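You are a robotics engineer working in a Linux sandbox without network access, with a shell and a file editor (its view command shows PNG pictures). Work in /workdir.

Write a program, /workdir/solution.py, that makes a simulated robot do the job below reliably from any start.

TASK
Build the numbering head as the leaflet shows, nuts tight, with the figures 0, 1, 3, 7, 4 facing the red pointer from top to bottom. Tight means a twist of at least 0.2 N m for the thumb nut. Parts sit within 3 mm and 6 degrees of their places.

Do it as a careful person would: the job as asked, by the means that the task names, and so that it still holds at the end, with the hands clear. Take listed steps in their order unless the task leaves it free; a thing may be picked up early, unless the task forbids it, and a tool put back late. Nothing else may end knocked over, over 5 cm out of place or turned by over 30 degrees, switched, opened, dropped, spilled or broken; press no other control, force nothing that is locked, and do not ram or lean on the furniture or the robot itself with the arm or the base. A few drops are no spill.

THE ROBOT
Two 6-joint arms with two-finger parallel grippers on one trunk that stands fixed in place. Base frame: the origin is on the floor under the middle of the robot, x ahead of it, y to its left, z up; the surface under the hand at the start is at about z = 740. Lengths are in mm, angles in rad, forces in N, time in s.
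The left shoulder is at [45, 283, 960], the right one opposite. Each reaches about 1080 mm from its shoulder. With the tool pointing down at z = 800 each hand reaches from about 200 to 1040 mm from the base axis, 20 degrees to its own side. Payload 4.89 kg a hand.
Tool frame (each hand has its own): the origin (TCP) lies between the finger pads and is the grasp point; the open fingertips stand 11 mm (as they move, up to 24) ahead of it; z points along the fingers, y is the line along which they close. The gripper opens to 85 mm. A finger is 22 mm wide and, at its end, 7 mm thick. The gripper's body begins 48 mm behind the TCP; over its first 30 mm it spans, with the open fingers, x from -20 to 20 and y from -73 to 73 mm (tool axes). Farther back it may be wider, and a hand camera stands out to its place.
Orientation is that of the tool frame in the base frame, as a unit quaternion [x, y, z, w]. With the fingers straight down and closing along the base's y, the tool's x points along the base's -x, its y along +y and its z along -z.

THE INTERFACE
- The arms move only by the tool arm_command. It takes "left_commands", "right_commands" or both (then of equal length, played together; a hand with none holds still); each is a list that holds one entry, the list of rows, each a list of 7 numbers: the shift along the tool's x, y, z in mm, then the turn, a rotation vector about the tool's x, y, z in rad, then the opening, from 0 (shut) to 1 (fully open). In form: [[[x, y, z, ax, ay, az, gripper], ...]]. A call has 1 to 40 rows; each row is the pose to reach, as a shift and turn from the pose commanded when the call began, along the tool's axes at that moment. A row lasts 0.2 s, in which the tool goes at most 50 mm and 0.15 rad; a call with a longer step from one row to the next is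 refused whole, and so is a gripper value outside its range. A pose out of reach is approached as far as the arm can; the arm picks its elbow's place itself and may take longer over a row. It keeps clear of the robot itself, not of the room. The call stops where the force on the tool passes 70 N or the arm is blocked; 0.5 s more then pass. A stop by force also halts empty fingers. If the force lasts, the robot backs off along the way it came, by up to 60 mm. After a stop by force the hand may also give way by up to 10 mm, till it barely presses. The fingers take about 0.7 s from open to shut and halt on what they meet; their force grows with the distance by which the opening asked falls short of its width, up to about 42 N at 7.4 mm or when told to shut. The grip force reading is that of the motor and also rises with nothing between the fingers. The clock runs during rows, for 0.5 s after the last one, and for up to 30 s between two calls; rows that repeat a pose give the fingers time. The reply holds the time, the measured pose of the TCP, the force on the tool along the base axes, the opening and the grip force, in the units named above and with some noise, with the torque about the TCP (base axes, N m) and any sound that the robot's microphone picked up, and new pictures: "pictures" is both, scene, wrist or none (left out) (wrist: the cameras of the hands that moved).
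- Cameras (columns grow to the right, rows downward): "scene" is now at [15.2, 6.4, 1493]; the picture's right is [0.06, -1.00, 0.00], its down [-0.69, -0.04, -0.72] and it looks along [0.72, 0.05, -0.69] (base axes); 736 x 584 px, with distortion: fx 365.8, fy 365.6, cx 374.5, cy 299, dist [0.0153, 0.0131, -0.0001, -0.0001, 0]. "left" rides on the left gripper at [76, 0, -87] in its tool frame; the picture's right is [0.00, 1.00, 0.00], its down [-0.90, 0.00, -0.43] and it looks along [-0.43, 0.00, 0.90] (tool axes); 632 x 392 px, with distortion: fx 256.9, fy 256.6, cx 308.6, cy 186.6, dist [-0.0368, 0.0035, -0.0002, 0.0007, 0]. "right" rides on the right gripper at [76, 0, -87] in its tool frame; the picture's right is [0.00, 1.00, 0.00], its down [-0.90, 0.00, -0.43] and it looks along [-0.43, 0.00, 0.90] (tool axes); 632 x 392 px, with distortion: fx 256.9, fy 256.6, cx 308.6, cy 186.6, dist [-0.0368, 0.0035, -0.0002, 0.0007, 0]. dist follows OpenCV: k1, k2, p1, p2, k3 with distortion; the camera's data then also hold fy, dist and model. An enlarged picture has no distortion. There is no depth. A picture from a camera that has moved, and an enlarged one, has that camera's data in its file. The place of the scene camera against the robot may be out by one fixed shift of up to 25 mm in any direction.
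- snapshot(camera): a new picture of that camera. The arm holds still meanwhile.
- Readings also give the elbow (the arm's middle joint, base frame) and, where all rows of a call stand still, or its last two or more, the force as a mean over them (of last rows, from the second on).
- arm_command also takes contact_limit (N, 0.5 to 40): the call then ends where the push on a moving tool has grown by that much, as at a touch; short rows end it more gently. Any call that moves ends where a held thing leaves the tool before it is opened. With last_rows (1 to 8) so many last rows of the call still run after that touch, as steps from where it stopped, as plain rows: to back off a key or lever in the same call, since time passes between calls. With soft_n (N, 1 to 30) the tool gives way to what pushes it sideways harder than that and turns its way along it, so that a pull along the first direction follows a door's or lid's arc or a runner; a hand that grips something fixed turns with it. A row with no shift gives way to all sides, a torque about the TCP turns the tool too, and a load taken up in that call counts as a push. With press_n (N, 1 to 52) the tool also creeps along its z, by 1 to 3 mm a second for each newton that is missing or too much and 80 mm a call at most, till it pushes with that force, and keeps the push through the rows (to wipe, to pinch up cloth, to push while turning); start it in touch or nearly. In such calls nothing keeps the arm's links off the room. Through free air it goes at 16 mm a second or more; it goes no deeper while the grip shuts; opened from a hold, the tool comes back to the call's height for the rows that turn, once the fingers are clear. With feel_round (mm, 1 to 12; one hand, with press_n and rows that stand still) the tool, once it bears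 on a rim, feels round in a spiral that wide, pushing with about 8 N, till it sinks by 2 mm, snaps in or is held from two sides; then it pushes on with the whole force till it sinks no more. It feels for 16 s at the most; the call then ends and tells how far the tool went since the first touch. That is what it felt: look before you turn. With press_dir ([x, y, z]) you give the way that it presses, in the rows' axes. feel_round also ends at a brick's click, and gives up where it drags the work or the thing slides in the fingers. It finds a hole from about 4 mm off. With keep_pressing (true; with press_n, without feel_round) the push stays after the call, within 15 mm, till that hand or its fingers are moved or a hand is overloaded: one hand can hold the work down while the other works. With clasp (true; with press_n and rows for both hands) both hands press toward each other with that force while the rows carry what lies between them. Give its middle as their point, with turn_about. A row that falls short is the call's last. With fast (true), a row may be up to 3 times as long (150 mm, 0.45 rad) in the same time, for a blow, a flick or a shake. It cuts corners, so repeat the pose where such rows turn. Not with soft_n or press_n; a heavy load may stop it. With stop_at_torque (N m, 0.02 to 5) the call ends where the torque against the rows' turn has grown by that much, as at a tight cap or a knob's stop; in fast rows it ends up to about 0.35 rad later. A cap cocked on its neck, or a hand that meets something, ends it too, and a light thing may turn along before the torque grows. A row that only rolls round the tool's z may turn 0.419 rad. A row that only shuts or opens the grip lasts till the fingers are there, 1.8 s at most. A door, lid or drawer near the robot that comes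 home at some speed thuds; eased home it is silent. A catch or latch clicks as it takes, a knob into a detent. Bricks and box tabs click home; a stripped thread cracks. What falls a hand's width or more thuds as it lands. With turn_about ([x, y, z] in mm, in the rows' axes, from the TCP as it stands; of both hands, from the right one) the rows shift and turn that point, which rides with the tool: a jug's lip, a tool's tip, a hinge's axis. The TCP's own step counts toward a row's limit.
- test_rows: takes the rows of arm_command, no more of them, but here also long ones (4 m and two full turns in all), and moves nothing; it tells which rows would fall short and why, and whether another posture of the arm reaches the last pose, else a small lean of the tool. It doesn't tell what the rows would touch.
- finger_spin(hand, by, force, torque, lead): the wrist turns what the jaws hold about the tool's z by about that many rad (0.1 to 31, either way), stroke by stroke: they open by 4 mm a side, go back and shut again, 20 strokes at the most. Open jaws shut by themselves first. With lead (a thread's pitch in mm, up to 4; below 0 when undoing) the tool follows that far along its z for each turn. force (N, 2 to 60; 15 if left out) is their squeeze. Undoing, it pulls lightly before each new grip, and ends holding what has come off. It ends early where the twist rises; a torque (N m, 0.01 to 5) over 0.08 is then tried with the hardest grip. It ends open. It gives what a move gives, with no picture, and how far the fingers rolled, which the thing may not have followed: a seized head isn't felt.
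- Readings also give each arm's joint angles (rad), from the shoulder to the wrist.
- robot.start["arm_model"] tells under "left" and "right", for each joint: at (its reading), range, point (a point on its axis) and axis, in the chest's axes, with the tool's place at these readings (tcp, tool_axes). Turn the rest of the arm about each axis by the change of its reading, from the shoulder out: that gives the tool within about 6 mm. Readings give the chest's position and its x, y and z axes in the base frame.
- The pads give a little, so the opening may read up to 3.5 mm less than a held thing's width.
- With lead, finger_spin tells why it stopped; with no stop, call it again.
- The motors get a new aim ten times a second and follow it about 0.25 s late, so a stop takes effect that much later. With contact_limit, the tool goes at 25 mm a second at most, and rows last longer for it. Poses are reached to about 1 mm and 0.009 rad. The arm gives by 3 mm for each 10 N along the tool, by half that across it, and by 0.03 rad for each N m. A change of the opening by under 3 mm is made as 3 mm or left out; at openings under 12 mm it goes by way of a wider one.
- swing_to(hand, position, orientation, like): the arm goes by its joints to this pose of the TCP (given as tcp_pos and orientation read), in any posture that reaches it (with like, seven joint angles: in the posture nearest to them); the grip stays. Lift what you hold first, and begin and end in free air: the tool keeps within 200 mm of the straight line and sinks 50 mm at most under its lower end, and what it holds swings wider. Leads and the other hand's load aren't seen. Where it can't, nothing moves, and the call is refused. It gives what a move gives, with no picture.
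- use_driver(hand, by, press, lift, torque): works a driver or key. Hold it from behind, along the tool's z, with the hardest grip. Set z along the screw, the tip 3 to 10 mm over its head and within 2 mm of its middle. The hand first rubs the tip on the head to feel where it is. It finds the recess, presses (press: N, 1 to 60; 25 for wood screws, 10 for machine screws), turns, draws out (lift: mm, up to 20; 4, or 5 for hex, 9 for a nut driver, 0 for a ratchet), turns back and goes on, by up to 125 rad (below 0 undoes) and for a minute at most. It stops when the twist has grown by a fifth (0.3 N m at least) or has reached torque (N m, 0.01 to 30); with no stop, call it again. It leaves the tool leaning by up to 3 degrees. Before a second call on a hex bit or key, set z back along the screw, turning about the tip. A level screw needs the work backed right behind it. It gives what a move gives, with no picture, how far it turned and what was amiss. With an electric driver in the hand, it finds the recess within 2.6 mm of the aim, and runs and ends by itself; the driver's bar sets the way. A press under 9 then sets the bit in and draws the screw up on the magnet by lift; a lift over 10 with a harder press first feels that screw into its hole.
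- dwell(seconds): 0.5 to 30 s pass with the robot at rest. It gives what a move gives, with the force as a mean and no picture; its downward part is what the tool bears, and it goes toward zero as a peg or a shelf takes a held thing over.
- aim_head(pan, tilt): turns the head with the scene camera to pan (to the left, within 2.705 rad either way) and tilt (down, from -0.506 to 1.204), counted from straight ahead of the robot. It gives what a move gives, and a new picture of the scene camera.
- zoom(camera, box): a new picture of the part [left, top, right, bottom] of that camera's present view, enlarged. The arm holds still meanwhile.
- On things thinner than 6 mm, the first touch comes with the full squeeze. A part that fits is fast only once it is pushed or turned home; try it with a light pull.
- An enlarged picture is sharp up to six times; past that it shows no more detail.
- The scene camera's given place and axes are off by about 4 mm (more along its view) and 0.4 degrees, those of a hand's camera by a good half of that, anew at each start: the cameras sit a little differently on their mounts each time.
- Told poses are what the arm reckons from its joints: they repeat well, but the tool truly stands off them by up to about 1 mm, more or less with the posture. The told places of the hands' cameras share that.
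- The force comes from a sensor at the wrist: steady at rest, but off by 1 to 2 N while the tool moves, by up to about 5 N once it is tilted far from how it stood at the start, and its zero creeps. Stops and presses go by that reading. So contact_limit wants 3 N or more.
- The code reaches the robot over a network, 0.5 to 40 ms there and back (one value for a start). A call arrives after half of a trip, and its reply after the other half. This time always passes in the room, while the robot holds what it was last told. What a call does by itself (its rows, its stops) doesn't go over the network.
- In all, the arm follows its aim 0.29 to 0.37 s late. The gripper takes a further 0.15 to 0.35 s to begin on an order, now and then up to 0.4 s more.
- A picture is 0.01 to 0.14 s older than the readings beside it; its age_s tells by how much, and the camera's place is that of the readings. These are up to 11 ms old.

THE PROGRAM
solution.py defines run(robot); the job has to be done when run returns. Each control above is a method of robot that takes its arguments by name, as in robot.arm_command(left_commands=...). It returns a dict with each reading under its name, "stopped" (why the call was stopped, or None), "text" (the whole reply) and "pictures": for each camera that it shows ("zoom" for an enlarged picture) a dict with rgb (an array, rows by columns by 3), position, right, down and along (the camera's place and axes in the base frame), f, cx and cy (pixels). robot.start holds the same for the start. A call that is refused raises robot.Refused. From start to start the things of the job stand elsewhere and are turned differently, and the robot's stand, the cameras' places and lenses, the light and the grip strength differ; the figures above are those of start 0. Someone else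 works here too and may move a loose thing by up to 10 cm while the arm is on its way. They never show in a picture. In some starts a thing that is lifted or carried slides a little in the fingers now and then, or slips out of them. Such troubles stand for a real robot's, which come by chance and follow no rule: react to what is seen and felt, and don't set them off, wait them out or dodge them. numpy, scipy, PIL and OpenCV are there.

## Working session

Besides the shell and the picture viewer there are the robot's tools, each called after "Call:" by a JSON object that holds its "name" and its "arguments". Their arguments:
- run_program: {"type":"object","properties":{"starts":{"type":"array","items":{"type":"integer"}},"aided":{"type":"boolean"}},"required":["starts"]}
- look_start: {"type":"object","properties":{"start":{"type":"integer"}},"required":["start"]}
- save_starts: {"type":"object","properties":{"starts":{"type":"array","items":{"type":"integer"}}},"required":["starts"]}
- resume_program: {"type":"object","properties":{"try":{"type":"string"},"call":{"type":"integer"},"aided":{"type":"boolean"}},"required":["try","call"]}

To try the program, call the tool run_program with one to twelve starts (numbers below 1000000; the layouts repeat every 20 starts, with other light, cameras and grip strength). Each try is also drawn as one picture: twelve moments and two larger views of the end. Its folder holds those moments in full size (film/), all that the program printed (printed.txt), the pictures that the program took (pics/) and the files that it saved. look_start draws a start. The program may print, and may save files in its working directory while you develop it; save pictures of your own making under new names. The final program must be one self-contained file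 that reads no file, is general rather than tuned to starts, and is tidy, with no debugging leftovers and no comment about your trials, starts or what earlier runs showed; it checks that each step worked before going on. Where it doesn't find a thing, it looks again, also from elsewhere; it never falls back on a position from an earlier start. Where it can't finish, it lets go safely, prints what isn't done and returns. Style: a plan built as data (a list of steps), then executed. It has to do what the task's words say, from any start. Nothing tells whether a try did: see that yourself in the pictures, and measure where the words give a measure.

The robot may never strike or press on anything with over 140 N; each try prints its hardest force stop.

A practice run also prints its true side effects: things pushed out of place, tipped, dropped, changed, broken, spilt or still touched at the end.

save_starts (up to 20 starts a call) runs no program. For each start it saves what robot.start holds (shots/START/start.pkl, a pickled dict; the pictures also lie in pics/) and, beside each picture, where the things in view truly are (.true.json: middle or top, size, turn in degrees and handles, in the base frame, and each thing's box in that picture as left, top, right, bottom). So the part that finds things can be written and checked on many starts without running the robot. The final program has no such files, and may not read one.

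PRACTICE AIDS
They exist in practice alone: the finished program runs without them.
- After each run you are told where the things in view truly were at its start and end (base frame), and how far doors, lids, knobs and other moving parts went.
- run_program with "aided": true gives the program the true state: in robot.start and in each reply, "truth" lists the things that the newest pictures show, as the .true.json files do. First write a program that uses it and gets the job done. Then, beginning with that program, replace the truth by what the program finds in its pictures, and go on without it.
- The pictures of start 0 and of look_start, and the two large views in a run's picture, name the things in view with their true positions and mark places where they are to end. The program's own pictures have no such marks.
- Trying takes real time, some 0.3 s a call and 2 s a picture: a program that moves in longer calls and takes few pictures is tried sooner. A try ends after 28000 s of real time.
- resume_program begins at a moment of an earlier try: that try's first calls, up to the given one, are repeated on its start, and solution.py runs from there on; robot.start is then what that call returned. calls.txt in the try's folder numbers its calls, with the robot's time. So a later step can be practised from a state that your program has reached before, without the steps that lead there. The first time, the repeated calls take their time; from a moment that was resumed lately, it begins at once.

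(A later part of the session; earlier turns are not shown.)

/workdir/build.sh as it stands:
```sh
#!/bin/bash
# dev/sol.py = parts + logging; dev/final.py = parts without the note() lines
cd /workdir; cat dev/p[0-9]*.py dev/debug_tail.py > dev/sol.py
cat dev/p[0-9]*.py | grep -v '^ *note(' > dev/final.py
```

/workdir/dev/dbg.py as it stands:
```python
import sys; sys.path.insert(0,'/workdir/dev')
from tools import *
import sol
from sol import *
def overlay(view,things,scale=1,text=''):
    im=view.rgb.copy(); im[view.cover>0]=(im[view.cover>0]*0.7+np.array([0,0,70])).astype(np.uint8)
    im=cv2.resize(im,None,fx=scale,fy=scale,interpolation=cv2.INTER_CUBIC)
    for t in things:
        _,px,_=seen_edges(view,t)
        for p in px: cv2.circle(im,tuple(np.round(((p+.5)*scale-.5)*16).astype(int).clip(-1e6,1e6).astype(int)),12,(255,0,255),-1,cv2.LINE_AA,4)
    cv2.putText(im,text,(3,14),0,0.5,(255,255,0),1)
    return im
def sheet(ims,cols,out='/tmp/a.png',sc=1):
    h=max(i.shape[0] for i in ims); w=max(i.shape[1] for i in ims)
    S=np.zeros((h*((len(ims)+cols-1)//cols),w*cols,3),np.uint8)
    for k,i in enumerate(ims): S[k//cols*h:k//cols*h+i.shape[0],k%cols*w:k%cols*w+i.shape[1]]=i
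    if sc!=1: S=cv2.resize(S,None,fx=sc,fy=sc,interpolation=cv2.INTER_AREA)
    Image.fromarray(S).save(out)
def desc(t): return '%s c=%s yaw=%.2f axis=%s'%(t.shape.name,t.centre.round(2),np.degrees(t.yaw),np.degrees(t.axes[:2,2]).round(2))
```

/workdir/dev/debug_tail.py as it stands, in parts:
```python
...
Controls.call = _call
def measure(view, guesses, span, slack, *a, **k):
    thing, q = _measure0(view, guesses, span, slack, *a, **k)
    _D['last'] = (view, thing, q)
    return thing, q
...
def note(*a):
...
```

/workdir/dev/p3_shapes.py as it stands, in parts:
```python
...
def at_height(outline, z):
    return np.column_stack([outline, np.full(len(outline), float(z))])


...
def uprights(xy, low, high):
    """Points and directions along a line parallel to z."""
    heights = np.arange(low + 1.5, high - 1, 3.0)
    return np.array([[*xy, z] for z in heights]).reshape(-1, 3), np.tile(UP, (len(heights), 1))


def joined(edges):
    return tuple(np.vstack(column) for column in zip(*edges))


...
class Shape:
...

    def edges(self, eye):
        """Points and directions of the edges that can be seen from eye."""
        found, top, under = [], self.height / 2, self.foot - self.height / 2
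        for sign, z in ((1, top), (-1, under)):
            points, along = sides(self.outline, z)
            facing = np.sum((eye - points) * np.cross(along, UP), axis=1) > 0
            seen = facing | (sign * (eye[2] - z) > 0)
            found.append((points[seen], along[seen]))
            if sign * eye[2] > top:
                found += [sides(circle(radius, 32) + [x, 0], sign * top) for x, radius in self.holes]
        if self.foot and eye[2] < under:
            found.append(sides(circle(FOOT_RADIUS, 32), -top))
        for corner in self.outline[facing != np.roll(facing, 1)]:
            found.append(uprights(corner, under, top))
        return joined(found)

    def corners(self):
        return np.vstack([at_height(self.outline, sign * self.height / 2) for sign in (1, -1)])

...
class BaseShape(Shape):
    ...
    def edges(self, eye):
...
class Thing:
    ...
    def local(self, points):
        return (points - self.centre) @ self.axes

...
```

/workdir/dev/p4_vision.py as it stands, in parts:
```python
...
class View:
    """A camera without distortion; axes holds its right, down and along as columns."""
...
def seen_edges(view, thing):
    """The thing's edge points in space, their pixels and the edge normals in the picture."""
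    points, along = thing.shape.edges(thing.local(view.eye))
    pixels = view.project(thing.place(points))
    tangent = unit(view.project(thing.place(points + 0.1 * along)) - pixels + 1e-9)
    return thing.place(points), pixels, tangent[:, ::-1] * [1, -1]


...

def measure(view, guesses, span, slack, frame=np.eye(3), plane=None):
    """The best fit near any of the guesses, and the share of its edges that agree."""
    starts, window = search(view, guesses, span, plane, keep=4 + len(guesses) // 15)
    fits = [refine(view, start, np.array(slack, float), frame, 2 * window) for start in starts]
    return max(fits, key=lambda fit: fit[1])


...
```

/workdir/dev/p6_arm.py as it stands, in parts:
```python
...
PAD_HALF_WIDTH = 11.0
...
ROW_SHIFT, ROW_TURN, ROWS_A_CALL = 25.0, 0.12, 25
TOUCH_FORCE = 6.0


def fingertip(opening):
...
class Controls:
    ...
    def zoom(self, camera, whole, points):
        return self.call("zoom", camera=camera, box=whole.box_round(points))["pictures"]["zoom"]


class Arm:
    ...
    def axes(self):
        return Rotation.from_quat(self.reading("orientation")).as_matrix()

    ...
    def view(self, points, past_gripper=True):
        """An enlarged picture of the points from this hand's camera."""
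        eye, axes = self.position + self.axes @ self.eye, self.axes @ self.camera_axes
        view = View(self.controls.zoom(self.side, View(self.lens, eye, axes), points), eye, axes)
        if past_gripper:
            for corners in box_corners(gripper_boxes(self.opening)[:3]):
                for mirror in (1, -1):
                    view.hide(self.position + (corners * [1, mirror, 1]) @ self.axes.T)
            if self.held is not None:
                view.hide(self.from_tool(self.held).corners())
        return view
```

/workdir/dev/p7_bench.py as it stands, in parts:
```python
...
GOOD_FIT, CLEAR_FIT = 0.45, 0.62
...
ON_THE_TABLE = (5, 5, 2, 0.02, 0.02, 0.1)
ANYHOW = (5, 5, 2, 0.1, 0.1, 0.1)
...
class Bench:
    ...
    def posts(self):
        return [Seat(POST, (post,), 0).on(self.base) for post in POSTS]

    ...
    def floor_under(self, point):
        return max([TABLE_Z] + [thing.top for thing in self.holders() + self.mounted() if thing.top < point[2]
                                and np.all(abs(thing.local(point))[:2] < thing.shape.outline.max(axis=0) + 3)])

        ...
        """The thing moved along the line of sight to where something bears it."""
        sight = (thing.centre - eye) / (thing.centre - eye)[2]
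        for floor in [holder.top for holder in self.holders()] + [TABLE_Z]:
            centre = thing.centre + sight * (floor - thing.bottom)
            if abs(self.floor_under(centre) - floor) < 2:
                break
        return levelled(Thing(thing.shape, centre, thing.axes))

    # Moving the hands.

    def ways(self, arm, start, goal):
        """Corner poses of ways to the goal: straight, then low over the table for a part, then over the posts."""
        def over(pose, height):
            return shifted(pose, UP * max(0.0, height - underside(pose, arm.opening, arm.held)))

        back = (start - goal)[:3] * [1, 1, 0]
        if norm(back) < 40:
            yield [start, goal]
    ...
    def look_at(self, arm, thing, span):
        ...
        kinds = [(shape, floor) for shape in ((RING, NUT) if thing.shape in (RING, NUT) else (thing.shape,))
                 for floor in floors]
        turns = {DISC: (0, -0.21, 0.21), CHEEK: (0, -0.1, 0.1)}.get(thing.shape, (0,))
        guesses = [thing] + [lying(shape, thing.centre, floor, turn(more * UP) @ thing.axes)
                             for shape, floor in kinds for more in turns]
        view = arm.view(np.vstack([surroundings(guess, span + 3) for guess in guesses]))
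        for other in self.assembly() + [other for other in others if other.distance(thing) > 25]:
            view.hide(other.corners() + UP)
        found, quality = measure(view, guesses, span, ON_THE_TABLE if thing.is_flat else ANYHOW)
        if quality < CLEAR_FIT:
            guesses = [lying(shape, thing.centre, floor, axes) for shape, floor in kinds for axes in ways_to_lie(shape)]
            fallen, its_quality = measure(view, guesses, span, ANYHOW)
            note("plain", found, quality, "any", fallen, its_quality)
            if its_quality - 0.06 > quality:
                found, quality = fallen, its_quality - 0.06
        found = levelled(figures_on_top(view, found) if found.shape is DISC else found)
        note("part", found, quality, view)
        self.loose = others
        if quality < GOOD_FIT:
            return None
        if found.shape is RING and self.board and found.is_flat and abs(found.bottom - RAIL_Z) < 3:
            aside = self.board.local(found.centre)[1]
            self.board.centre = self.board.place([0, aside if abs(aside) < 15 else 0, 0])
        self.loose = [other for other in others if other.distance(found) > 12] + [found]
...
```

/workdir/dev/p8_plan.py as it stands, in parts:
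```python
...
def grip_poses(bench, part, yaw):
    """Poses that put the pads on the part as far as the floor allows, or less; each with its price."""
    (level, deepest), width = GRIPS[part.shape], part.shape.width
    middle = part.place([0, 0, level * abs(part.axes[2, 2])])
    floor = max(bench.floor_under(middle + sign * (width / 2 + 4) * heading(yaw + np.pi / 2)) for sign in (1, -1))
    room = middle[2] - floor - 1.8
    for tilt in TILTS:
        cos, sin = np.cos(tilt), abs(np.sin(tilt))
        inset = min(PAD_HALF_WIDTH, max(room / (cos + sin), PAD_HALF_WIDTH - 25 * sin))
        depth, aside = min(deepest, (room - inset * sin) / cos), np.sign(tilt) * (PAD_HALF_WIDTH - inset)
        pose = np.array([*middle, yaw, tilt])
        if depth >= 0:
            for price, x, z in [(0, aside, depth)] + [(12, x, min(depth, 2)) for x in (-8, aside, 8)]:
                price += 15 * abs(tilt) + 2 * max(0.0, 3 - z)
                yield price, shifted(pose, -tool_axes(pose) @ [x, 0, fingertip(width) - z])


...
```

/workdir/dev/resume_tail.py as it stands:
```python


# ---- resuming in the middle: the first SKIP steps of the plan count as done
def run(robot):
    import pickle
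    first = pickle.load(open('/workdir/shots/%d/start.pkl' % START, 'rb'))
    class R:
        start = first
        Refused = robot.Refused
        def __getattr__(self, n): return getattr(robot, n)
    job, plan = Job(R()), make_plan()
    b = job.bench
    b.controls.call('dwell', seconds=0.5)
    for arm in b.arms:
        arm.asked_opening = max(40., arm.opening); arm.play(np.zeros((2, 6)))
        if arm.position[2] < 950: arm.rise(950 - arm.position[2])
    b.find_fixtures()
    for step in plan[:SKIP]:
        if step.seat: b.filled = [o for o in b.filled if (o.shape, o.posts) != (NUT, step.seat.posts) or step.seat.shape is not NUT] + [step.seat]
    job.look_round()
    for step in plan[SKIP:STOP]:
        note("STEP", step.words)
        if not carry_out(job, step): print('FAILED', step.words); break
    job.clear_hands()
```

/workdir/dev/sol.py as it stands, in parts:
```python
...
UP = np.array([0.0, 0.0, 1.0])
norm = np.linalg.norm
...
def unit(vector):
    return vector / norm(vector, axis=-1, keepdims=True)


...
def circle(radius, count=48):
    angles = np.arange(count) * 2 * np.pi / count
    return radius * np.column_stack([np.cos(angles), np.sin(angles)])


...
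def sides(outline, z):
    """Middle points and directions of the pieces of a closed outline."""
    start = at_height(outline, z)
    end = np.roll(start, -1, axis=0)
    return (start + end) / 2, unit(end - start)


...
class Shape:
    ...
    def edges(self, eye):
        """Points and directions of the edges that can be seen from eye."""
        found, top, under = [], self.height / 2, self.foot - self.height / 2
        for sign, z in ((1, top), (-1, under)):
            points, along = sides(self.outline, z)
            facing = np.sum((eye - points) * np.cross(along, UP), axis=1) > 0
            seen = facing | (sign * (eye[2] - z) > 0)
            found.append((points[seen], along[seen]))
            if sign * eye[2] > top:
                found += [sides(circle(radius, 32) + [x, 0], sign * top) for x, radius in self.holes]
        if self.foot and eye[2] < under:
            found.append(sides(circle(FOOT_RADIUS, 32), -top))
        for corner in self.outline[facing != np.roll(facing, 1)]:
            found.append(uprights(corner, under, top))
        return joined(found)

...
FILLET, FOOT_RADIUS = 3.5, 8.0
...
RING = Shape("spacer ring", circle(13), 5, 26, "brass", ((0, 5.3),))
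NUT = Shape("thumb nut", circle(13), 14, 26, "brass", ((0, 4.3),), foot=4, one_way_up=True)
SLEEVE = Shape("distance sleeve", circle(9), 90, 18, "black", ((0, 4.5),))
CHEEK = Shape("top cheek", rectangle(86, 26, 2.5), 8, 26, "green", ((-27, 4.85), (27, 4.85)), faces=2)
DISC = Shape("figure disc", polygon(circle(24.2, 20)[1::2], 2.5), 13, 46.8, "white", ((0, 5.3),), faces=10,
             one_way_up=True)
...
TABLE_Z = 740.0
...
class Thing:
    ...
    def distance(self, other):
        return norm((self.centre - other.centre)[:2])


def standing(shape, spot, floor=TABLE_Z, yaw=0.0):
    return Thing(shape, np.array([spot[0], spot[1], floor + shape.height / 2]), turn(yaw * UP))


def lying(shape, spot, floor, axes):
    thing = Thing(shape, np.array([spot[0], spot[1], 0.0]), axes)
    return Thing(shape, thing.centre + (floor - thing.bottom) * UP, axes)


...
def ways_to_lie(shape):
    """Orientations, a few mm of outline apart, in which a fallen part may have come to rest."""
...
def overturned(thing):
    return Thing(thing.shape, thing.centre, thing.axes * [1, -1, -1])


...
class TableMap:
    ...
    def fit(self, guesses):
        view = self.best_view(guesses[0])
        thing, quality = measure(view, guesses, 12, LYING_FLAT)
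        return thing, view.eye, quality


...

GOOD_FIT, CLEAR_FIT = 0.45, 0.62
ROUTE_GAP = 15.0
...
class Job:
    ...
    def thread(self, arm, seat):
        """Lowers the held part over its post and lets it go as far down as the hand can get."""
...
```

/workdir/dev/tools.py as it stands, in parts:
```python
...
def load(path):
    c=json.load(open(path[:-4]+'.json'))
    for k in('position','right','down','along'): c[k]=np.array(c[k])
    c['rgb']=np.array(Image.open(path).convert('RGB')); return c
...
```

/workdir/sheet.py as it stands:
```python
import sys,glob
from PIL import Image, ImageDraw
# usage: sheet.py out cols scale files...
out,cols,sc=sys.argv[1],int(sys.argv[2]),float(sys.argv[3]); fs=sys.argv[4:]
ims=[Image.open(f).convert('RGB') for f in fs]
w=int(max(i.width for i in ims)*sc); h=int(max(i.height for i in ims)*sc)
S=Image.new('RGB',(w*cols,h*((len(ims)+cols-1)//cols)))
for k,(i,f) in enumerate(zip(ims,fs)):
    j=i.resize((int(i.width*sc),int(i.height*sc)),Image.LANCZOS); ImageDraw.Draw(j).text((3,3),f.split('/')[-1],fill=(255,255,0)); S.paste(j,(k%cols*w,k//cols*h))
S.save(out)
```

```bash
cd /workdir && python3 - <<'EOF'
def sub(path, old, new, count=1):
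    s=open(path).read()
    assert s.count(old)>=1, (path, old[:60])
    open(path,'w').write(s.replace(old,new,count))
p='dev/p4_vision.py'
sub(p,'''def measure(view, guesses, span, slack, frame=np.eye(3), plane=None):
    """The best fit near any of the guesses, and the share of its edges that agree."""''','''def measure(view, guesses, span, slack, frame=np.eye(3), plane=None, likely=lambda thing: 1.0):
    """The best fit near any of the guesses, and the share of its edges that agree, times how likely it is."""''')
sub(p,'''    return max(fits, key=lambda fit: fit[1])''','''    return max(((thing, quality * likely(thing)) for thing, quality in fits), key=lambda fit: fit[1])''')
p='dev/p7_bench.py'
sub(p,'''        found, quality = measure(view, guesses, span, ON_THE_TABLE if thing.is_flat else ANYHOW)
        if quality < CLEAR_FIT:
            guesses = [lying(shape, thing.centre, floor, axes) for shape, floor in kinds for axes in ways_to_lie(shape)]
            fallen, its_quality = measure(view, guesses, span, ANYHOW)
            note("plain", found, quality, "any", fallen, its_quality)
            if its_quality - 0.06 > quality:
                found, quality = fallen, its_quality - 0.06
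''','''        found, quality = measure(view, guesses, span, ON_THE_TABLE if thing.is_flat else ANYHOW, likely=self.likely)
        if quality < CLEAR_FIT:
            guesses = [lying(shape, thing.centre, floor, axes) for shape, floor in kinds for axes in ways_to_lie(shape)]
            fallen, its_quality = measure(view, guesses, span, ANYHOW, likely=self.likely)
            note("plain", found, quality, "any", fallen, its_quality)
            if its_quality - 0.04 > quality:
                found, quality = fallen, its_quality - 0.04
''')
sub(p,'''    # Moving the hands.
''','''    def likely(self, thing):
        """From 1 down to 0 for a loose part that would be on a post, in the air or sunk into what bears it."""
        if min(thing.distance(post) for post in self.posts()) < 10:
            return 0.0
        corners = thing.corners()
        lowest = thing.centre if thing.is_flat else corners[corners[:, 2].argmin()]
        floors = [self.floor_under(point) for point in (thing.centre, lowest + 3 * UP)] + [TABLE_Z] * (not thing.is_flat)
        return np.exp(-(max(0.0, min(abs(thing.bottom - floor) for floor in floors) - 2) / 4) ** 2)

    # Moving the hands.
''')
sub('dev/debug_tail.py','def measure(view, guesses, span, slack, *a, **k):','def measure(view, guesses, span, slack, *a, **k):')
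open('dev/dbg.py','a').write('''
def loadview(path):
    d=pickle.load(open(path,'rb'))
    v=View(dict(rgb=d['rgb'],f=d['f'],cx=d['middle'][0],cy=d['middle'][1]),d['eye'],d['axes']); v.cover=d['cover'].astype(np.float32)
    shape={s.name:s for s in (RING,NUT,DISC,SLEEVE,CHEEK)}[d['name']]
    return v,Thing(shape,d['centre'],d['taxes'])
''')
EOF
./build.sh; cat > /tmp/t.py <<'EOF'
import sys; sys.path.insert(0,'/workdir/dev')
from dbg import *
ims=[]
for n in (37,39):
    v,t=loadview('/workdir/runs/012_start0/view_%03d.pkl'%n)
    lk=lambda th: np.exp(-(max(0.0,abs(th.bottom-740)-2)/4)**2)
    for g in ([standing(NUT,t.centre)],[overturned(standing(NUT,t.centre))],[standing(RING,t.centre)],[lying(s,t.centre,740,a) for s in (RING,NUT) for a in ways_to_lie(s)]):
        f,q=measure(v,g,10,ON_THE_TABLE if len(g)==1 else ANYHOW,likely=lk); print(n,desc(f),round(f.lean,2),q)
        if g[0].lean>3 or len(g)>1: ims.append(overlay(v,[f]))
sheet(ims,2)
EOF
cd /tmp && python3 t.py
```

```text
37 thumb nut c=[ 605.93 -314.32  744.93] yaw=0.02 axis=[0.43 0.07] 0.01 0.40446380858850345
37 thumb nut c=[ 605.42 -314.28  745.1 ] yaw=0.08 axis=[-1.27  0.12] 3.12 0.6030360428036337
37 spacer ring c=[ 605.73 -314.28  744.82] yaw=-0.19 axis=[-0.35 -0.  ] 0.01 0.5033237699351304
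37 thumb nut c=[ 605.4  -314.27  745.13] yaw=-179.85 axis=[-1.44  0.18] 3.12 0.6058063195326353
39 thumb nut c=[ 605.07 -313.54  745.78] yaw=0.09 axis=[-0.04  0.13] 0.0 0.3845560169394484
39 thumb nut c=[ 604.2  -313.51  746.78] yaw=-0.04 axis=[-1.1   0.16] 3.12 0.5346750079451427
39 spacer ring c=[ 605.33 -313.54  744.87] yaw=-0.69 axis=[-0.19  0.11] 0.0 0.5035313469495647
39 thumb nut c=[ 604.19 -313.51  746.79] yaw=-179.91 axis=[-1.21  0.24] 3.12 0.5358993944743721
```

View /tmp/a.png

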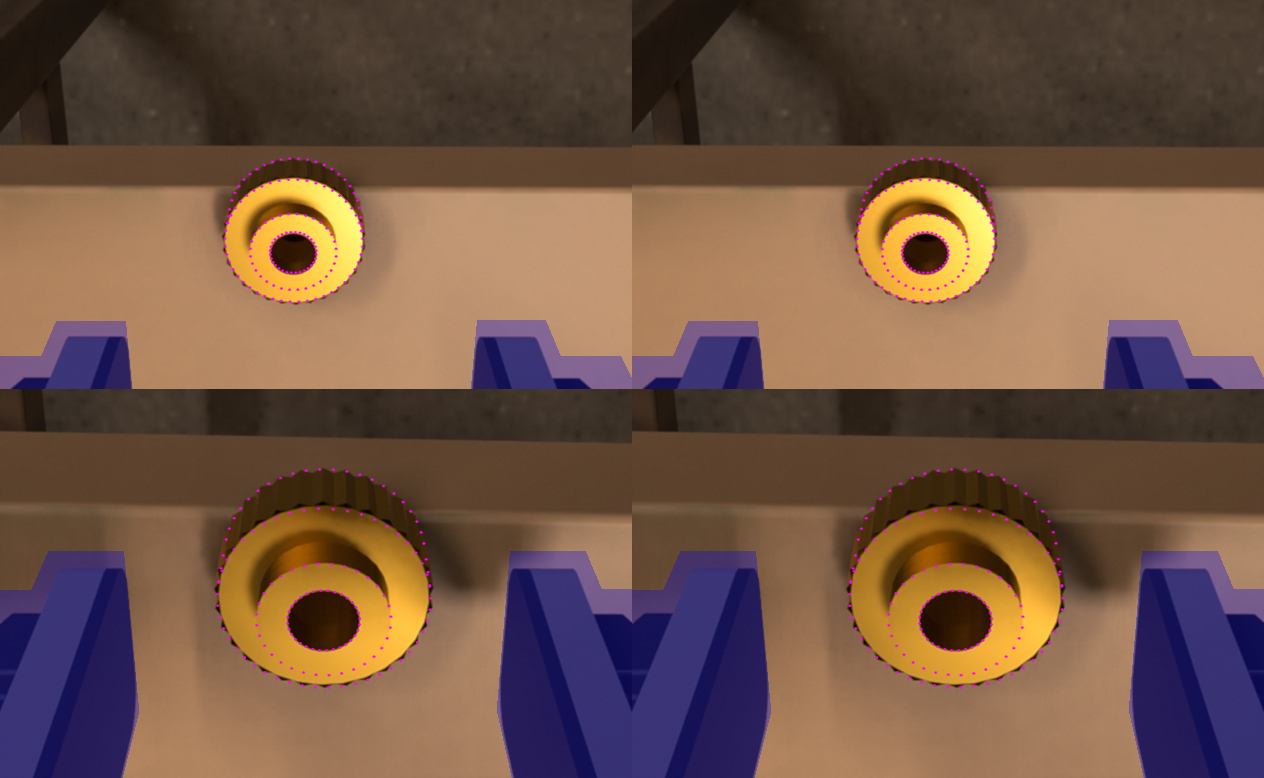

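```bash
cd /workdir && python3 - <<'EOF'
def sub(path, old, new, count=1):
    s=open(path).read()
    assert s.count(old)>=1, (path, old[:60])
    open(path,'w').write(s.replace(old,new,count))
sub('dev/p3_shapes.py','''            found.append(sides(circle(FOOT_RADIUS, 32), -top))
''','''            points, along = sides(circle(FOOT_RADIUS), -top)
            found.append((points[facing], along[facing]))
''')
EOF
./build.sh; cd /tmp; python3 t.py; cd /workdir; (cat dev/sol.py; echo "START=0; SKIP=16; STOP=17; ATTEMPTS=2"; cat dev/resume_tail.py) > solution.py
```

```text
37 thumb nut c=[ 605.93 -314.32  744.93] yaw=0.02 axis=[0.43 0.07] 0.01 0.40446380858850345
37 thumb nut c=[ 605.47 -314.28  745.02] yaw=0.04 axis=[-1.44  0.15] 3.12 0.695798215911982
37 spacer ring c=[ 605.73 -314.28  744.82] yaw=-0.19 axis=[-0.35 -0.  ] 0.01 0.5033237699351304
37 thumb nut c=[ 605.44 -314.28  745.1 ] yaw=-179.61 axis=[-1.53  0.12] 3.11 0.6995427470200789
39 thumb nut c=[ 605.07 -313.54  745.78] yaw=0.09 axis=[-0.04  0.13] 0.0 0.3845560169394484
39 thumb nut c=[ 604.12 -313.52  746.91] yaw=0.21 axis=[-1.09  0.06] 3.12 0.619337790880888
39 spacer ring c=[ 605.33 -313.54  744.87] yaw=-0.69 axis=[-0.19  0.11] 0.0 0.5035313469495647
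39 thumb nut c=[ 604.18 -313.52  746.81] yaw=-179.57 axis=[-1.09 -0.01] 3.12 0.6060291969688519
```

Call:
{"name": "resume_program", "arguments": {"try": "011_start0", "call": 308}}

```text
start 0: the program ran to its end; ended at 847 s after 86 calls; force stops 0; side effects: none; picture: runs/013_start0/film.png
truly, at the start (base frame, mm): numbering head base middle [748.0, -120.0, 805.0], turned -82.0 degrees; spacer ring middle [819.0, -249.0, 758.0], turned -87.0 degrees; figure disc middle [658.0, 210.0, 746.0], turned 67.0 degrees; spacer ring middle [879.0, -246.0, 758.0], turned -87.0 degrees; figure disc middle [772.0, 165.0, 746.0], turned 72.0 degrees; spacer ring middle [939.0, -243.0, 758.0], turned -87.0 degrees; figure disc middle [659.0, 300.0, 746.0], turned -170.0 degrees; spacer ring middle [999.0, -239.0, 758.0], turned -87.0 degrees; figure disc middle [718.0, 32.0, 746.0], turned -57.0 degrees; spacer ring middle [1059.0, -236.0, 758.0], turned -87.0 degrees; figure disc middle [699.0, 493.0, 746.0], turned -139.0 degrees; distance sleeve middle [863.0, -26.0, 795.0], turned -98.0 degrees; top cheek middle [638.0, 104.0, 744.0], turned 155.0 degrees; thumb nut middle [654.0, -322.0, 747.0], turned -171.0 degrees; thumb nut middle [703.0, -353.0, 747.0], turned -111.0 degrees; spacer board middle [939.0, -243.0, 748.0], turned -87.0 degrees
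truly, at the end (base frame, mm): numbering head base middle [748.0, -120.0, 805.0], turned -82.0 degrees; figure disc middle [735.0, -121.0, 769.0], turned 133.0 degrees; figure disc middle [734.0, -122.0, 841.0], turned -81.0 degrees; figure disc middle [735.0, -122.0, 787.0], turned 29.0 degrees; figure disc middle [734.0, -122.0, 823.0], turned -117.0 degrees; figure disc middle [734.0, -122.0, 805.0], turned 171.0 degrees; distance sleeve middle [787.0, -114.0, 803.0], turned -92.0 degrees; top cheek middle [762.0, -118.0, 852.0], turned 98.0 degrees; thumb nut middle [788.0, -114.0, 863.0], turned 172.0 degrees; thumb nut middle [734.0, -122.0, 870.0], turned -157.0 degrees
put on the front nut: the thumb nut isn't where it was
```

```bash
cd /workdir; cut -c1-200 runs/013_start0/log.txt | tail -n +12;  python3 sheet.py /tmp/a.png 4 0.5 runs/013_start0/fit_*_part.jpg runs/013_start0/fit_*_held.jpg
```

```text
34 t724 grasp right [ 598.14 -309.98  765.53    0.01    0.  ] 44 True
37 t735 plain ring[ 605.19 -313.58  745.11] y0.2 a[-0.5 -0.1] 0.50 any nut[ 604.81 -313.56  745.57] y-179.8 a[-1.6  0.3] 0.71
37 t735 part nut[ 604.81 -313.56  745.57] y-179.8 a[-0. -0.] 0.67
37 t735 grasp right [ 595.95 -313.59  766.21    0.      0.79] 44 False
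39 t746 plain nut[ 603.92 -313.63  746.99] y-179.2 a[0.2 0. ] 0.45 any nut[ 603.63 -313.64  747.07] y-179.4 a[0.1 0. ] 0.44
39 t746 part nut[ 603.92 -313.63  746.99] y-179.2 a[-0. -0.] 0.45
39 t746 grasp right [ 595.06 -313.76  766.21    0.01    0.79] 44 False
41 t756 grip [0.04 0.16 0.19] 25.50 [-2.2, -2.2, -1.5]
42 t757 rest [751.92  46.47 766.43  -0.77  -0.79]
47 t769 grasp right [723.13  74.58 762.58   2.37  -0.79] 44 True
51 t780 plain nut[738.42  59.28 750.48] y123.7 a[-41.8  39. ] 0.31 any ring[729.94  64.38 752.37] y-49.5 a[ 42.4 -38.3] 0.33
51 t780 part nut[738.42  59.28 750.48] y123.7 a[-41.8  39. ] 0.31
51 t780 TROUBLE the thumb nut isn't where it was
57 t791 survey base[ 748.78 -119.37  747.95] y-172.3 a[ 0.  -0.4] leaflet[1008.57   89.33  872.16] y-5.7 a[-50.6   5.1] None nut[738.74  63.19 747.  ] y0.1 a[0. 0.]
60 t802 base base[ 748.61 -119.4   748.31] y-172.1 a[-0.1 -0.2] 0.81
61 t802 seat nut[ 734.25 -121.4   871.37] y-171.7 a[0.2 0. ] 0.10 nut[ 734.45 -121.75  869.6 ] y-172.1 a[0. 0.]
62 t802 seat nut[ 735.   -121.35  869.24] y-172.0 a[ 0.1 -0.2] 0.10 nut[ 734.45 -121.75  869.6 ] y-172.1 a[0. 0.]
64 t807 base base[ 749.07 -120.84  748.15] y-171.9 a[-0.2  0.2] 0.71
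65 t807 seat nut[ 734.99 -122.85  869.14] y-172.1 a[-0.1 -0.1] 0.09 nut[ 734.87 -122.46  869.6 ] y-171.9 a[0. 0.]
66 t807 seat nut[ 734.94 -122.88  869.14] y-171.8 a[-0.2 -0.2] 0.08 nut[ 734.87 -122.46  869.6 ] y-171.9 a[0. 0.]
66 t807 grasp right [738.74  63.19 765.53  -0.78   0.  ] 44 True
69 t812 plain ring[739.36  58.65 742.92] y-0.1 a[ 0.1 -0.2] 0.22 any nut[736.76  59.87 754.95] y-53.7 a[-40.1  40.9] 0.54
69 t812 part nut[736.76  59.87 754.95] y-53.7 a[-40.1  40.9] 0.50
69 t812 grasp right [722.11  74.79 764.52  -0.79   0.79] 44 True
71 t819 plain nut[736.43  60.49 752.63] y89.3 a[-40.  41.] 0.50 any nut[736.98  59.43 752.09] y99.2 a[-37.5  43.3] 0.49
71 t819 part nut[736.43  60.49 752.63] y89.3 a[-40.  41.] 0.50
71 t819 grasp right [721.84  75.46 762.19  -0.8    0.79] 44 True
73 t828 grip [0.76 0.94 2.31] 24.10 [1.3, 0.1, 6.4]
76 t834 base base[ 748.37 -120.48  749.18] y-172.2 a[0.  0.2] 0.90
77 t834 held nut[-7.75  0.08 26.68] y0.8 a[38.2  0.3] 0.73 nut[-6.32  0.   23.31] y0.7 a[39.8  0.2]
79 t836 over [ 0.28  0.4  12.15]
80 t838 stopped arm_command stopped in row 2 (right hand): the force on the tool changed by as muc
80 t838 lowered 861.65 [-0.22  0.2  -0.95] [0.2, 3.3, 2.9]
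83 t840 base base[ 748.01 -120.61  749.06] y-172.1 a[0.  0.3] 0.88
84 t840 seat nut[ 734.36 -121.86  869.28] y-172.1 a[-0.3  0.2] 0.93 nut[ 734.22 -121.95  869.6 ] y-172.1 a[0. 0.]
```

View /tmp/a.png

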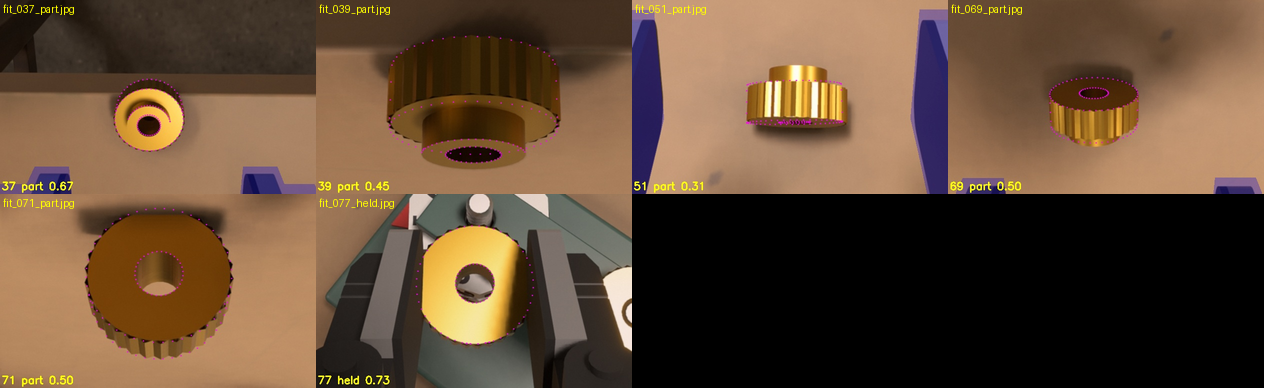

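```bash
cd /workdir && python3 - <<'EOF'
def sub(path, old, new, count=1):
    s=open(path).read()
    assert s.count(old)>=1, (path, old[:60])
    open(path,'w').write(s.replace(old,new,count))
p='dev/p3_shapes.py'
s=open(p).read()
i=s.index('    def edges(self, eye):'); j=s.index('    def corners(self):')
s=s[:i]+'''    def edges(self, eye):
        """Points and directions of the edges that can be seen from eye."""
        top, under = self.height / 2, self.foot - self.height / 2
        found = prism_edges(self.outline, under, top, eye)
        if abs(eye[2]) - top > 0.25 * norm(eye):
            found += [sides(circle(radius, 32) + [x, 0], np.sign(eye[2]) * top) for x, radius in self.holes]
        if self.foot:
            points, along = joined(prism_edges(circle(FOOT_RADIUS, 32), -top, under, eye))
            passing = points + (eye - points) * (under - points[:, 2:]) / (eye[2] - points[:, 2:])
            in_sight = (points[:, 2] < under) & ((eye[2] < under) | (norm(passing[:, :2], axis=1) > self.width / 2))
            stands_out = (points @ eye > -top * eye[2]) | (-eye[2] < 0.6 * norm(eye))
            found.append((points[in_sight & stands_out], along[in_sight & stands_out]))
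        return joined(found)

'''+s[j:]
s=s.replace('''def joined(edges):''','''def prism_edges(outline, low, high, eye):
    """The rims and the outermost upright edges of a prism, as far as they are seen from eye."""
    found = []
    for sign, z in ((1, high), (-1, low)):
        points, along = sides(outline, z)
        facing = np.sum((eye - points) * np.cross(along, UP), axis=1) > 0
        seen = facing | (sign * (eye[2] - z) > 0)
        found.append((points[seen], along[seen]))
    return found + [uprights(corner, low, high) for corner in outline[facing != np.roll(facing, 1)]]


def joined(edges):''')
s=s.replace('''    heights = np.arange(low + 1.5, high - 1, 3.0)''','''    heights = np.arange(low + 1, high - 0.5, 2.0)''')
open(p,'w').write(s)

p='dev/p4_vision.py'
sub(p,'''    """The thing's edge points in space, their pixels and the edge normals in the picture."""
    points, along = thing.shape.edges(thing.local(view.eye))
''','''    """The thing's edge points in space, their pixels and the edge normals in the picture."""
    eye = thing.local(view.eye)
    points, along = thing.shape.edges(eye)
    crosswise = abs(along @ unit(eye)) < 0.9
    points, along = points[crosswise], along[crosswise]
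''')
p='dev/p6_arm.py'
sub(p,'''        view = View(self.controls.zoom(self.side, View(self.lens, eye, axes), points), eye, axes)
''','''        points = np.vstack([points, points.mean(axis=0) + at_height(circle(SMALLEST_VIEW, 4), 0) @ axes.T])
        view = View(self.controls.zoom(self.side, View(self.lens, eye, axes), points), eye, axes)
''')
sub(p,'TOUCH_FORCE = 6.0\n','TOUCH_FORCE = 6.0\nSMALLEST_VIEW = 32.0\n')
p='dev/p8_plan.py'
sub(p,'''        if depth >= 0:
            for price, x, z in [(0, aside, depth)] + [(12, x, min(depth, 2)) for x in (-8, aside, 8)]:
                price += 15 * abs(tilt) + 2 * max(0.0, 3 - z)
''','''        for price, x, z in [(0, aside, depth)] + [(20, x, min(depth, 2)) for x in (-8, aside, 8)]:
            if z >= 0 and (PAD_HALF_WIDTH - np.sign(tilt) * x) * sin + z * cos < room + 0.1:
                price += 15 * abs(tilt) + 2 * max(0.0, 3 - z)
''')
EOF
./build.sh; cat > /tmp/t.py <<'EOF'
import sys; sys.path.insert(0,'/workdir/dev')
from dbg import *
import glob
ims=[]
for n in sorted(glob.glob('/workdir/runs/013_start0/view_*.pkl')):
    v,t=loadview(n)
    if v.f>900:
        k=0.6; v=View(dict(rgb=cv2.resize(v.rgb,None,fx=k,fy=k,interpolation=cv2.INTER_AREA),f=v.f*k,cx=(v.middle[0]+.5)*k-.5,cy=(v.middle[1]+.5)*k-.5),v.eye,v.axes)
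    lk=lambda th: np.exp(-(max(0.0,abs(th.bottom-740)-2)/4)**2)
    for g in ([standing(NUT,t.centre)],[standing(RING,t.centre)],[lying(RING,t.centre,740,a) for a in ways_to_lie(RING)],[lying(NUT,t.centre,740,a) for a in ways_to_lie(NUT)]):
        f,q=measure(v,g,10,ON_THE_TABLE if len(g)==1 else ANYHOW,likely=lk); print(n[-7:],round(v.f),desc(f),round(f.lean,2),round(q,2))
    ims.append(overlay(v,[f]))
sheet(ims,3,sc=0.7)
EOF
cd /tmp && python3 t.py
```

```text
037.pkl 603 thumb nut c=[ 605.42 -313.61  745.16] yaw=0.00 axis=[0.35 0.02] 0.01 0.38
037.pkl 603 spacer ring c=[ 605.48 -313.58  744.42] yaw=-0.00 axis=[-0.46 -0.06] 0.01 0.52
037.pkl 603 spacer ring c=[ 605.63 -313.58  744.13] yaw=-0.00 axis=[-0.97 -0.21] 0.02 0.51
037.pkl 603 thumb nut c=[ 605.06 -313.55  745.09] yaw=179.92 axis=[-1.74  0.67] 3.11 0.81
039.pkl 998 thumb nut c=[ 600.02 -313.56  748.13] yaw=-0.05 axis=[0.81 0.23] 0.01 0.29
039.pkl 998 spacer ring c=[ 611.86 -312.76  743.69] yaw=-0.11 axis=[-0.76 -1.53] 0.03 0.28
039.pkl 998 spacer ring c=[ 606.5  -314.37  746.88] yaw=0.28 axis=[23.79 -1.05] 0.43 0.33
039.pkl 998 thumb nut c=[ 603.54 -313.59  747.12] yaw=-179.76 axis=[0.25 0.13] 3.14 0.5
051.pkl 915 thumb nut c=[734.56  56.5  746.97] yaw=0.01 axis=[0.18 0.29] 0.01 0.3
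051.pkl 915 spacer ring c=[738.75  59.52 742.01] yaw=-0.01 axis=[-0.12 -0.14] 0.0 0.35
051.pkl 915 spacer ring c=[730.29  63.96 752.65] yaw=-53.15 axis=[-41.18  39.74] 1.62 0.54
051.pkl 915 thumb nut c=[737.8   59.22 753.14] yaw=-135.84 axis=[-40.23  40.8 ] 1.57 0.63
069.pkl 729 thumb nut c=[736.39  60.92 745.98] yaw=0.05 axis=[0.53 0.16] 0.01 0.24
069.pkl 729 spacer ring c=[739.53  58.63 742.67] yaw=0.00 axis=[-0.05 -0.01] 0.0 0.28
069.pkl 729 spacer ring c=[736.44  61.08 750.04] yaw=138.18 axis=[-34.68  28.8 ] 0.91 0.38
069.pkl 729 thumb nut c=[737.24  59.28 752.92] yaw=61.83 axis=[-40.17  40.86] 1.57 0.61
071.pkl 935 thumb nut c=[735.05  60.74 745.82] yaw=-0.11 axis=[0.04 0.09] 0.0 0.21
071.pkl 935 spacer ring c=[728.93  65.9  741.27] yaw=-0.30 axis=[ 0.33 -0.54] 0.01 0.24
071.pkl 935 spacer ring c=[732.33  65.05 754.3 ] yaw=148.10 axis=[-42.5   31.33] 1.17 0.44
071.pkl 935 thumb nut c=[737.06  59.24 751.96] yaw=127.06 axis=[-37.17  43.59] 1.55 0.61
```

View /tmp/a.png

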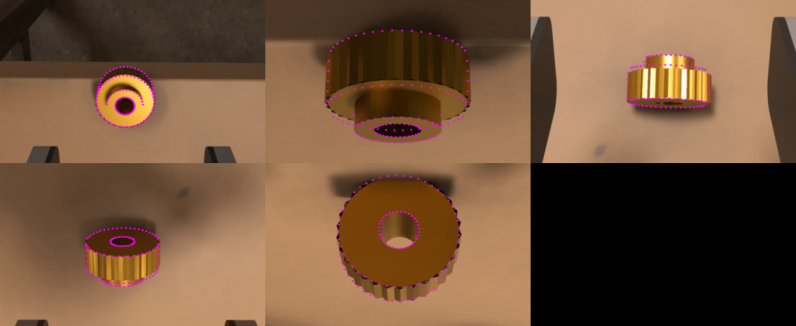

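```bash
cd /workdir && sed -i 's/^GOOD_FIT, CLEAR_FIT = 0.45, 0.62/GOOD_FIT, CLEAR_FIT = 0.42, 0.62/' dev/p7_bench.py && ./build.sh && cp dev/sol.py solution.py
```

```text
(no output)
```

Call:
{"name": "run_program", "arguments": {"starts": [21,22,24,26]}}

```text
start 21: the program ran to its end; ended at 920 s after 357 calls; force stops 0; side effects: none; picture: runs/014_start21/film.png
truly, at the start (base frame, mm): numbering head base middle [850.0, -42.0, 805.0], turned -100.0 degrees; spacer ring middle [717.0, -270.0, 758.0], turned -91.0 degrees; figure disc middle [844.0, 90.0, 746.0], turned -28.0 degrees; spacer ring middle [777.0, -271.0, 758.0], turned -91.0 degrees; figure disc middle [727.0, 260.0, 746.0], turned 82.0 degrees; spacer ring middle [837.0, -272.0, 758.0], turned -91.0 degrees; figure disc middle [901.0, 213.0, 746.0], turned 34.0 degrees; spacer ring middle [897.0, -273.0, 758.0], turned -91.0 degrees; figure disc middle [879.0, 300.0, 746.0], turned -143.0 degrees; spacer ring middle [957.0, -274.0, 758.0], turned -91.0 degrees; figure disc middle [844.0, 411.0, 746.0], turned 117.0 degrees; distance sleeve middle [921.0, -158.0, 795.0], turned -96.0 degrees; top cheek middle [819.0, -153.0, 744.0], turned 96.0 degrees; thumb nut middle [1038.0, -416.0, 747.0], turned -56.0 degrees; thumb nut middle [1026.0, -294.0, 747.0], turned -4.0 degrees; spacer board middle [837.0, -272.0, 748.0], turned -91.0 degrees
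truly, at the end (base frame, mm): numbering head base middle [826.0, -53.0, 805.0], turned -93.0 degrees; spacer ring middle [813.0, -52.0, 760.0], turned -67.0 degrees; figure disc middle [813.0, -52.0, 787.0], turned 15.0 degrees; spacer ring middle [812.0, -52.0, 778.0], turned -113.0 degrees; figure disc middle [813.0, -52.0, 769.0], turned 123.0 degrees; spacer ring middle [812.0, -52.0, 796.0], turned -68.0 degrees; figure disc middle [813.0, -52.0, 841.0], turned -92.0 degrees; spacer ring middle [813.0, -52.0, 814.0], turned -113.0 degrees; figure disc middle [813.0, -52.0, 823.0], turned -128.0 degrees; figure disc middle [813.0, -52.0, 805.0], turned 159.0 degrees; distance sleeve middle [866.0, -55.0, 803.0], turned -99.0 degrees; top cheek middle [839.0, -53.0, 851.0], turned 87.0 degrees; thumb nut middle [812.0, -52.0, 862.0], turned -99.0 degrees; thumb nut middle [866.0, -55.0, 863.0], turned 8.0 degrees
The numbering head is built and both nuts are tight.

start 22: the program ran to its end; ended at 877 s after 331 calls; force stops 0; side effects: none; picture: runs/014_start22/film.png
truly, at the start (base frame, mm): numbering head base middle [823.0, -78.0, 805.0], turned -30.0 degrees; spacer ring middle [686.0, -350.0, 758.0], turned -85.0 degrees; figure disc middle [781.0, 153.0, 746.0], turned -11.0 degrees; spacer ring middle [745.0, -344.0, 758.0], turned -85.0 degrees; figure disc middle [736.0, 231.0, 746.0], turned -178.0 degrees; spacer ring middle [805.0, -338.0, 758.0], turned -85.0 degrees; figure disc middle [662.0, -16.0, 746.0], turned -122.0 degrees; spacer ring middle [865.0, -333.0, 758.0], turned -85.0 degrees; figure disc middle [922.0, 231.0, 746.0], turned 163.0 degrees; spacer ring middle [925.0, -327.0, 758.0],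 turned -85.0 degrees; figure disc middle [811.0, 336.0, 746.0], turned -50.0 degrees; distance sleeve middle [865.0, -220.0, 795.0], turned -99.0 degrees; top cheek middle [659.0, -125.0, 744.0], turned 29.0 degrees; thumb nut middle [785.0, -214.0, 747.0], turned 47.0 degrees; thumb nut middle [782.0, -504.0, 747.0], turned 35.0 degrees; spacer board middle [805.0, -338.0, 748.0], turned -85.0 degrees
truly, at the end (base frame, mm): numbering head base middle [823.0, -78.0, 805.0], turned -30.0 degrees; spacer ring middle [816.0, -90.0, 760.0], turned -62.0 degrees; figure disc middle [816.0, -90.0, 805.0], turned -138.0 degrees; spacer ring middle [816.0, -90.0, 778.0], turned -64.0 degrees; figure disc middle [816.0, -90.0, 787.0], turned 78.0 degrees; spacer ring middle [816.0, -90.0, 796.0], turned -63.0 degrees; figure disc middle [816.0, -90.0, 769.0], turned -173.0 degrees; spacer ring middle [816.0, -90.0, 814.0], turned -62.0 degrees; figure disc middle [816.0, -90.0, 841.0], turned -29.0 degrees; spacer ring middle [816.0, -90.0, 832.0], turned -85.0 degrees; figure disc middle [816.0, -90.0, 823.0], turned -66.0 degrees; distance sleeve middle [842.0, -43.0, 803.0], turned -112.0 degrees; top cheek middle [829.0, -66.0, 851.0], turned -29.0 degrees; thumb nut middle [816.0, -90.0, 862.0], turned 30.0 degrees; thumb nut middle [843.0, -43.0, 863.0], turned 2.0 degrees
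The numbering head is built and both nuts are tight.

start 24: the program ran to its end; ended at 315 s after 158 calls; force stops 0; side effects: none; picture: runs/014_start24/film.png
truly, at the start (base frame, mm): numbering head base middle [790.0, -7.0, 805.0], turned 110.0 degrees; spacer ring middle [787.0, -244.0, 758.0], turned -89.0 degrees; figure disc middle [747.0, 494.0, 746.0], turned -117.0 degrees; spacer ring middle [847.0, -243.0, 758.0], turned -89.0 degrees; figure disc middle [761.0, 338.0, 746.0], turned -179.0 degrees; spacer ring middle [907.0, -242.0, 758.0], turned -89.0 degrees; figure disc middle [718.0, 219.0, 746.0], turned -121.0 degrees; spacer ring middle [967.0, -242.0, 758.0], turned -89.0 degrees; figure disc middle [892.0, 511.0, 746.0], turned -24.0 degrees; spacer ring middle [1027.0, -241.0, 758.0], turned -89.0 degrees; figure disc middle [805.0, 262.0, 746.0], turned -135.0 degrees; distance sleeve middle [813.0, -142.0, 795.0], turned -75.0 degrees; top cheek middle [938.0, -335.0, 744.0], turned -62.0 degrees; thumb nut middle [915.0, -117.0, 747.0], turned -91.0 degrees; thumb nut middle [805.0, -342.0, 747.0], turned -10.0 degrees; spacer board middle [907.0, -242.0, 748.0], turned -89.0 degrees
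truly, at the end (base frame, mm): numbering head base middle [790.0, -7.0, 805.0], turned 110.0 degrees; spacer ring middle [803.0, -3.0, 760.0], turned -84.0 degrees; figure disc middle [747.0, 494.0, 746.0], turned -117.0 degrees; spacer ring middle [803.0, -3.0, 778.0], turned -89.0 degrees; figure disc middle [761.0, 338.0, 746.0], turned -179.0 degrees; spacer ring middle [907.0, -242.0, 758.0], turned -89.0 degrees; figure disc middle [803.0, -3.0, 769.0], turned -35.0 degrees; spacer ring middle [967.0, -242.0, 758.0], turned -89.0 degrees; figure disc middle [892.0, 511.0, 746.0], turned -24.0 degrees; spacer ring middle [1027.0, -241.0, 758.0], turned -89.0 degrees; figure disc middle [805.0, 262.0, 746.0], turned -135.0 degrees; distance sleeve middle [813.0, -142.0, 795.0], turned -75.0 degrees; top cheek middle [938.0, -335.0, 744.0], turned -62.0 degrees; thumb nut middle [915.0, -117.0, 747.0], turned -91.0 degrees; thumb nut middle [805.0, -342.0, 747.0], turned -10.0 degrees
put on the disc with figure 7: the left arm was stopped: stopped in row 11 (left hand): the arm was blocked (forearm on something outside); the commanded pose is now the measured one
put on the disc with figure 7: the left arm was stopped: stopped in row 11 (left hand): the arm was blocked (forearm on something outside); the commanded pose is now the measured one
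put on the disc with figure 7: the left arm was stopped: stopped in row 11 (left hand): the arm was blocked (forearm on something outside); the commanded pose is now the measured one
put on the disc with figure 7: the left arm was stopped: stopped in row 11 (left hand): the arm was blocked (forearm on something outside); the commanded pose is now the measured one
put on the disc with figure 7: the left arm was stopped: stopped in row 3 (left hand): the arm was blocked; the commanded pose is now the measured one
put on the disc with figure 7: the left arm was stopped: stopped in row 11 (left hand): the arm was blocked (forearm on something outside); the commanded pose is now the measured one
put on the disc with figure 7: the left arm was stopped: stopped in row 3 (left hand): the arm was blocked; the commanded pose is now the measured one
Not done: put on the disc with figure 7; put on the ring under figure 3; put on the disc with figure 3; put on the ring under figure 1; put on the disc with figure 1; put on the ring under figure 0; put on the disc with figure 0; put on the sleeve; put on the top cheek; put on the rear nut; tighten the rear nut; put on the front nut; tighten the front nut

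start 26: the program ran to its end; ended at 855 s after 330 calls; force stops 0; side effects: none; picture: runs/014_start26/film.png
truly, at the start (base frame, mm): numbering head base middle [760.0, -130.0, 805.0], turned 99.0 degrees; spacer ring middle [698.0, -271.0, 758.0], turned -89.0 degrees; figure disc middle [869.0, 34.0, 746.0], turned -90.0 degrees; spacer ring middle [758.0, -270.0, 758.0], turned -89.0 degrees; figure disc middle [785.0, 143.0, 746.0], turned -56.0 degrees; spacer ring middle [818.0, -270.0, 758.0], turned -89.0 degrees; figure disc middle [864.0, 282.0, 746.0], turned 116.0 degrees; spacer ring middle [878.0, -269.0, 758.0], turned -89.0 degrees; figure disc middle [711.0, 313.0, 746.0], turned -112.0 degrees; spacer ring middle [938.0, -268.0, 758.0], turned -89.0 degrees; figure disc middle [1016.0, 323.0, 746.0], turned -51.0 degrees; distance sleeve middle [878.0, -101.0, 795.0], turned -94.0 degrees; top cheek middle [769.0, 7.0, 744.0], turned -99.0 degrees; thumb nut middle [640.0, -340.0, 747.0], turned 74.0 degrees; thumb nut middle [801.0, -372.0, 747.0], turned 91.0 degrees; spacer board middle [818.0, -270.0, 748.0], turned -89.0 degrees
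truly, at the end (base frame, mm): numbering head base middle [760.0, -130.0, 805.0], turned 99.0 degrees; spacer ring middle [773.0, -128.0, 760.0], turned -97.0 degrees; figure disc middle [773.0, -128.0, 823.0], turned 64.0 degrees; spacer ring middle [773.0, -128.0, 778.0], turned -89.0 degrees; figure disc middle [774.0, -128.0, 787.0], turned -152.0 degrees; spacer ring middle [774.0, -128.0, 796.0], turned -91.0 degrees; figure disc middle [774.0, -128.0, 805.0], turned -9.0 degrees; spacer ring middle [774.0, -128.0, 814.0], turned -89.0 degrees; figure disc middle [773.0, -128.0, 769.0], turned -45.0 degrees; figure disc middle [774.0, -128.0, 841.0], turned 100.0 degrees; distance sleeve middle [720.0, -137.0, 803.0], turned -96.0 degrees; top cheek middle [746.0, -132.0, 851.0], turned -80.0 degrees; thumb nut middle [720.0, -137.0, 863.0], turned 67.0 degrees; thumb nut middle [773.0, -128.0, 862.0], turned 49.0 degrees
The numbering head is built and both nuts are tight.
```

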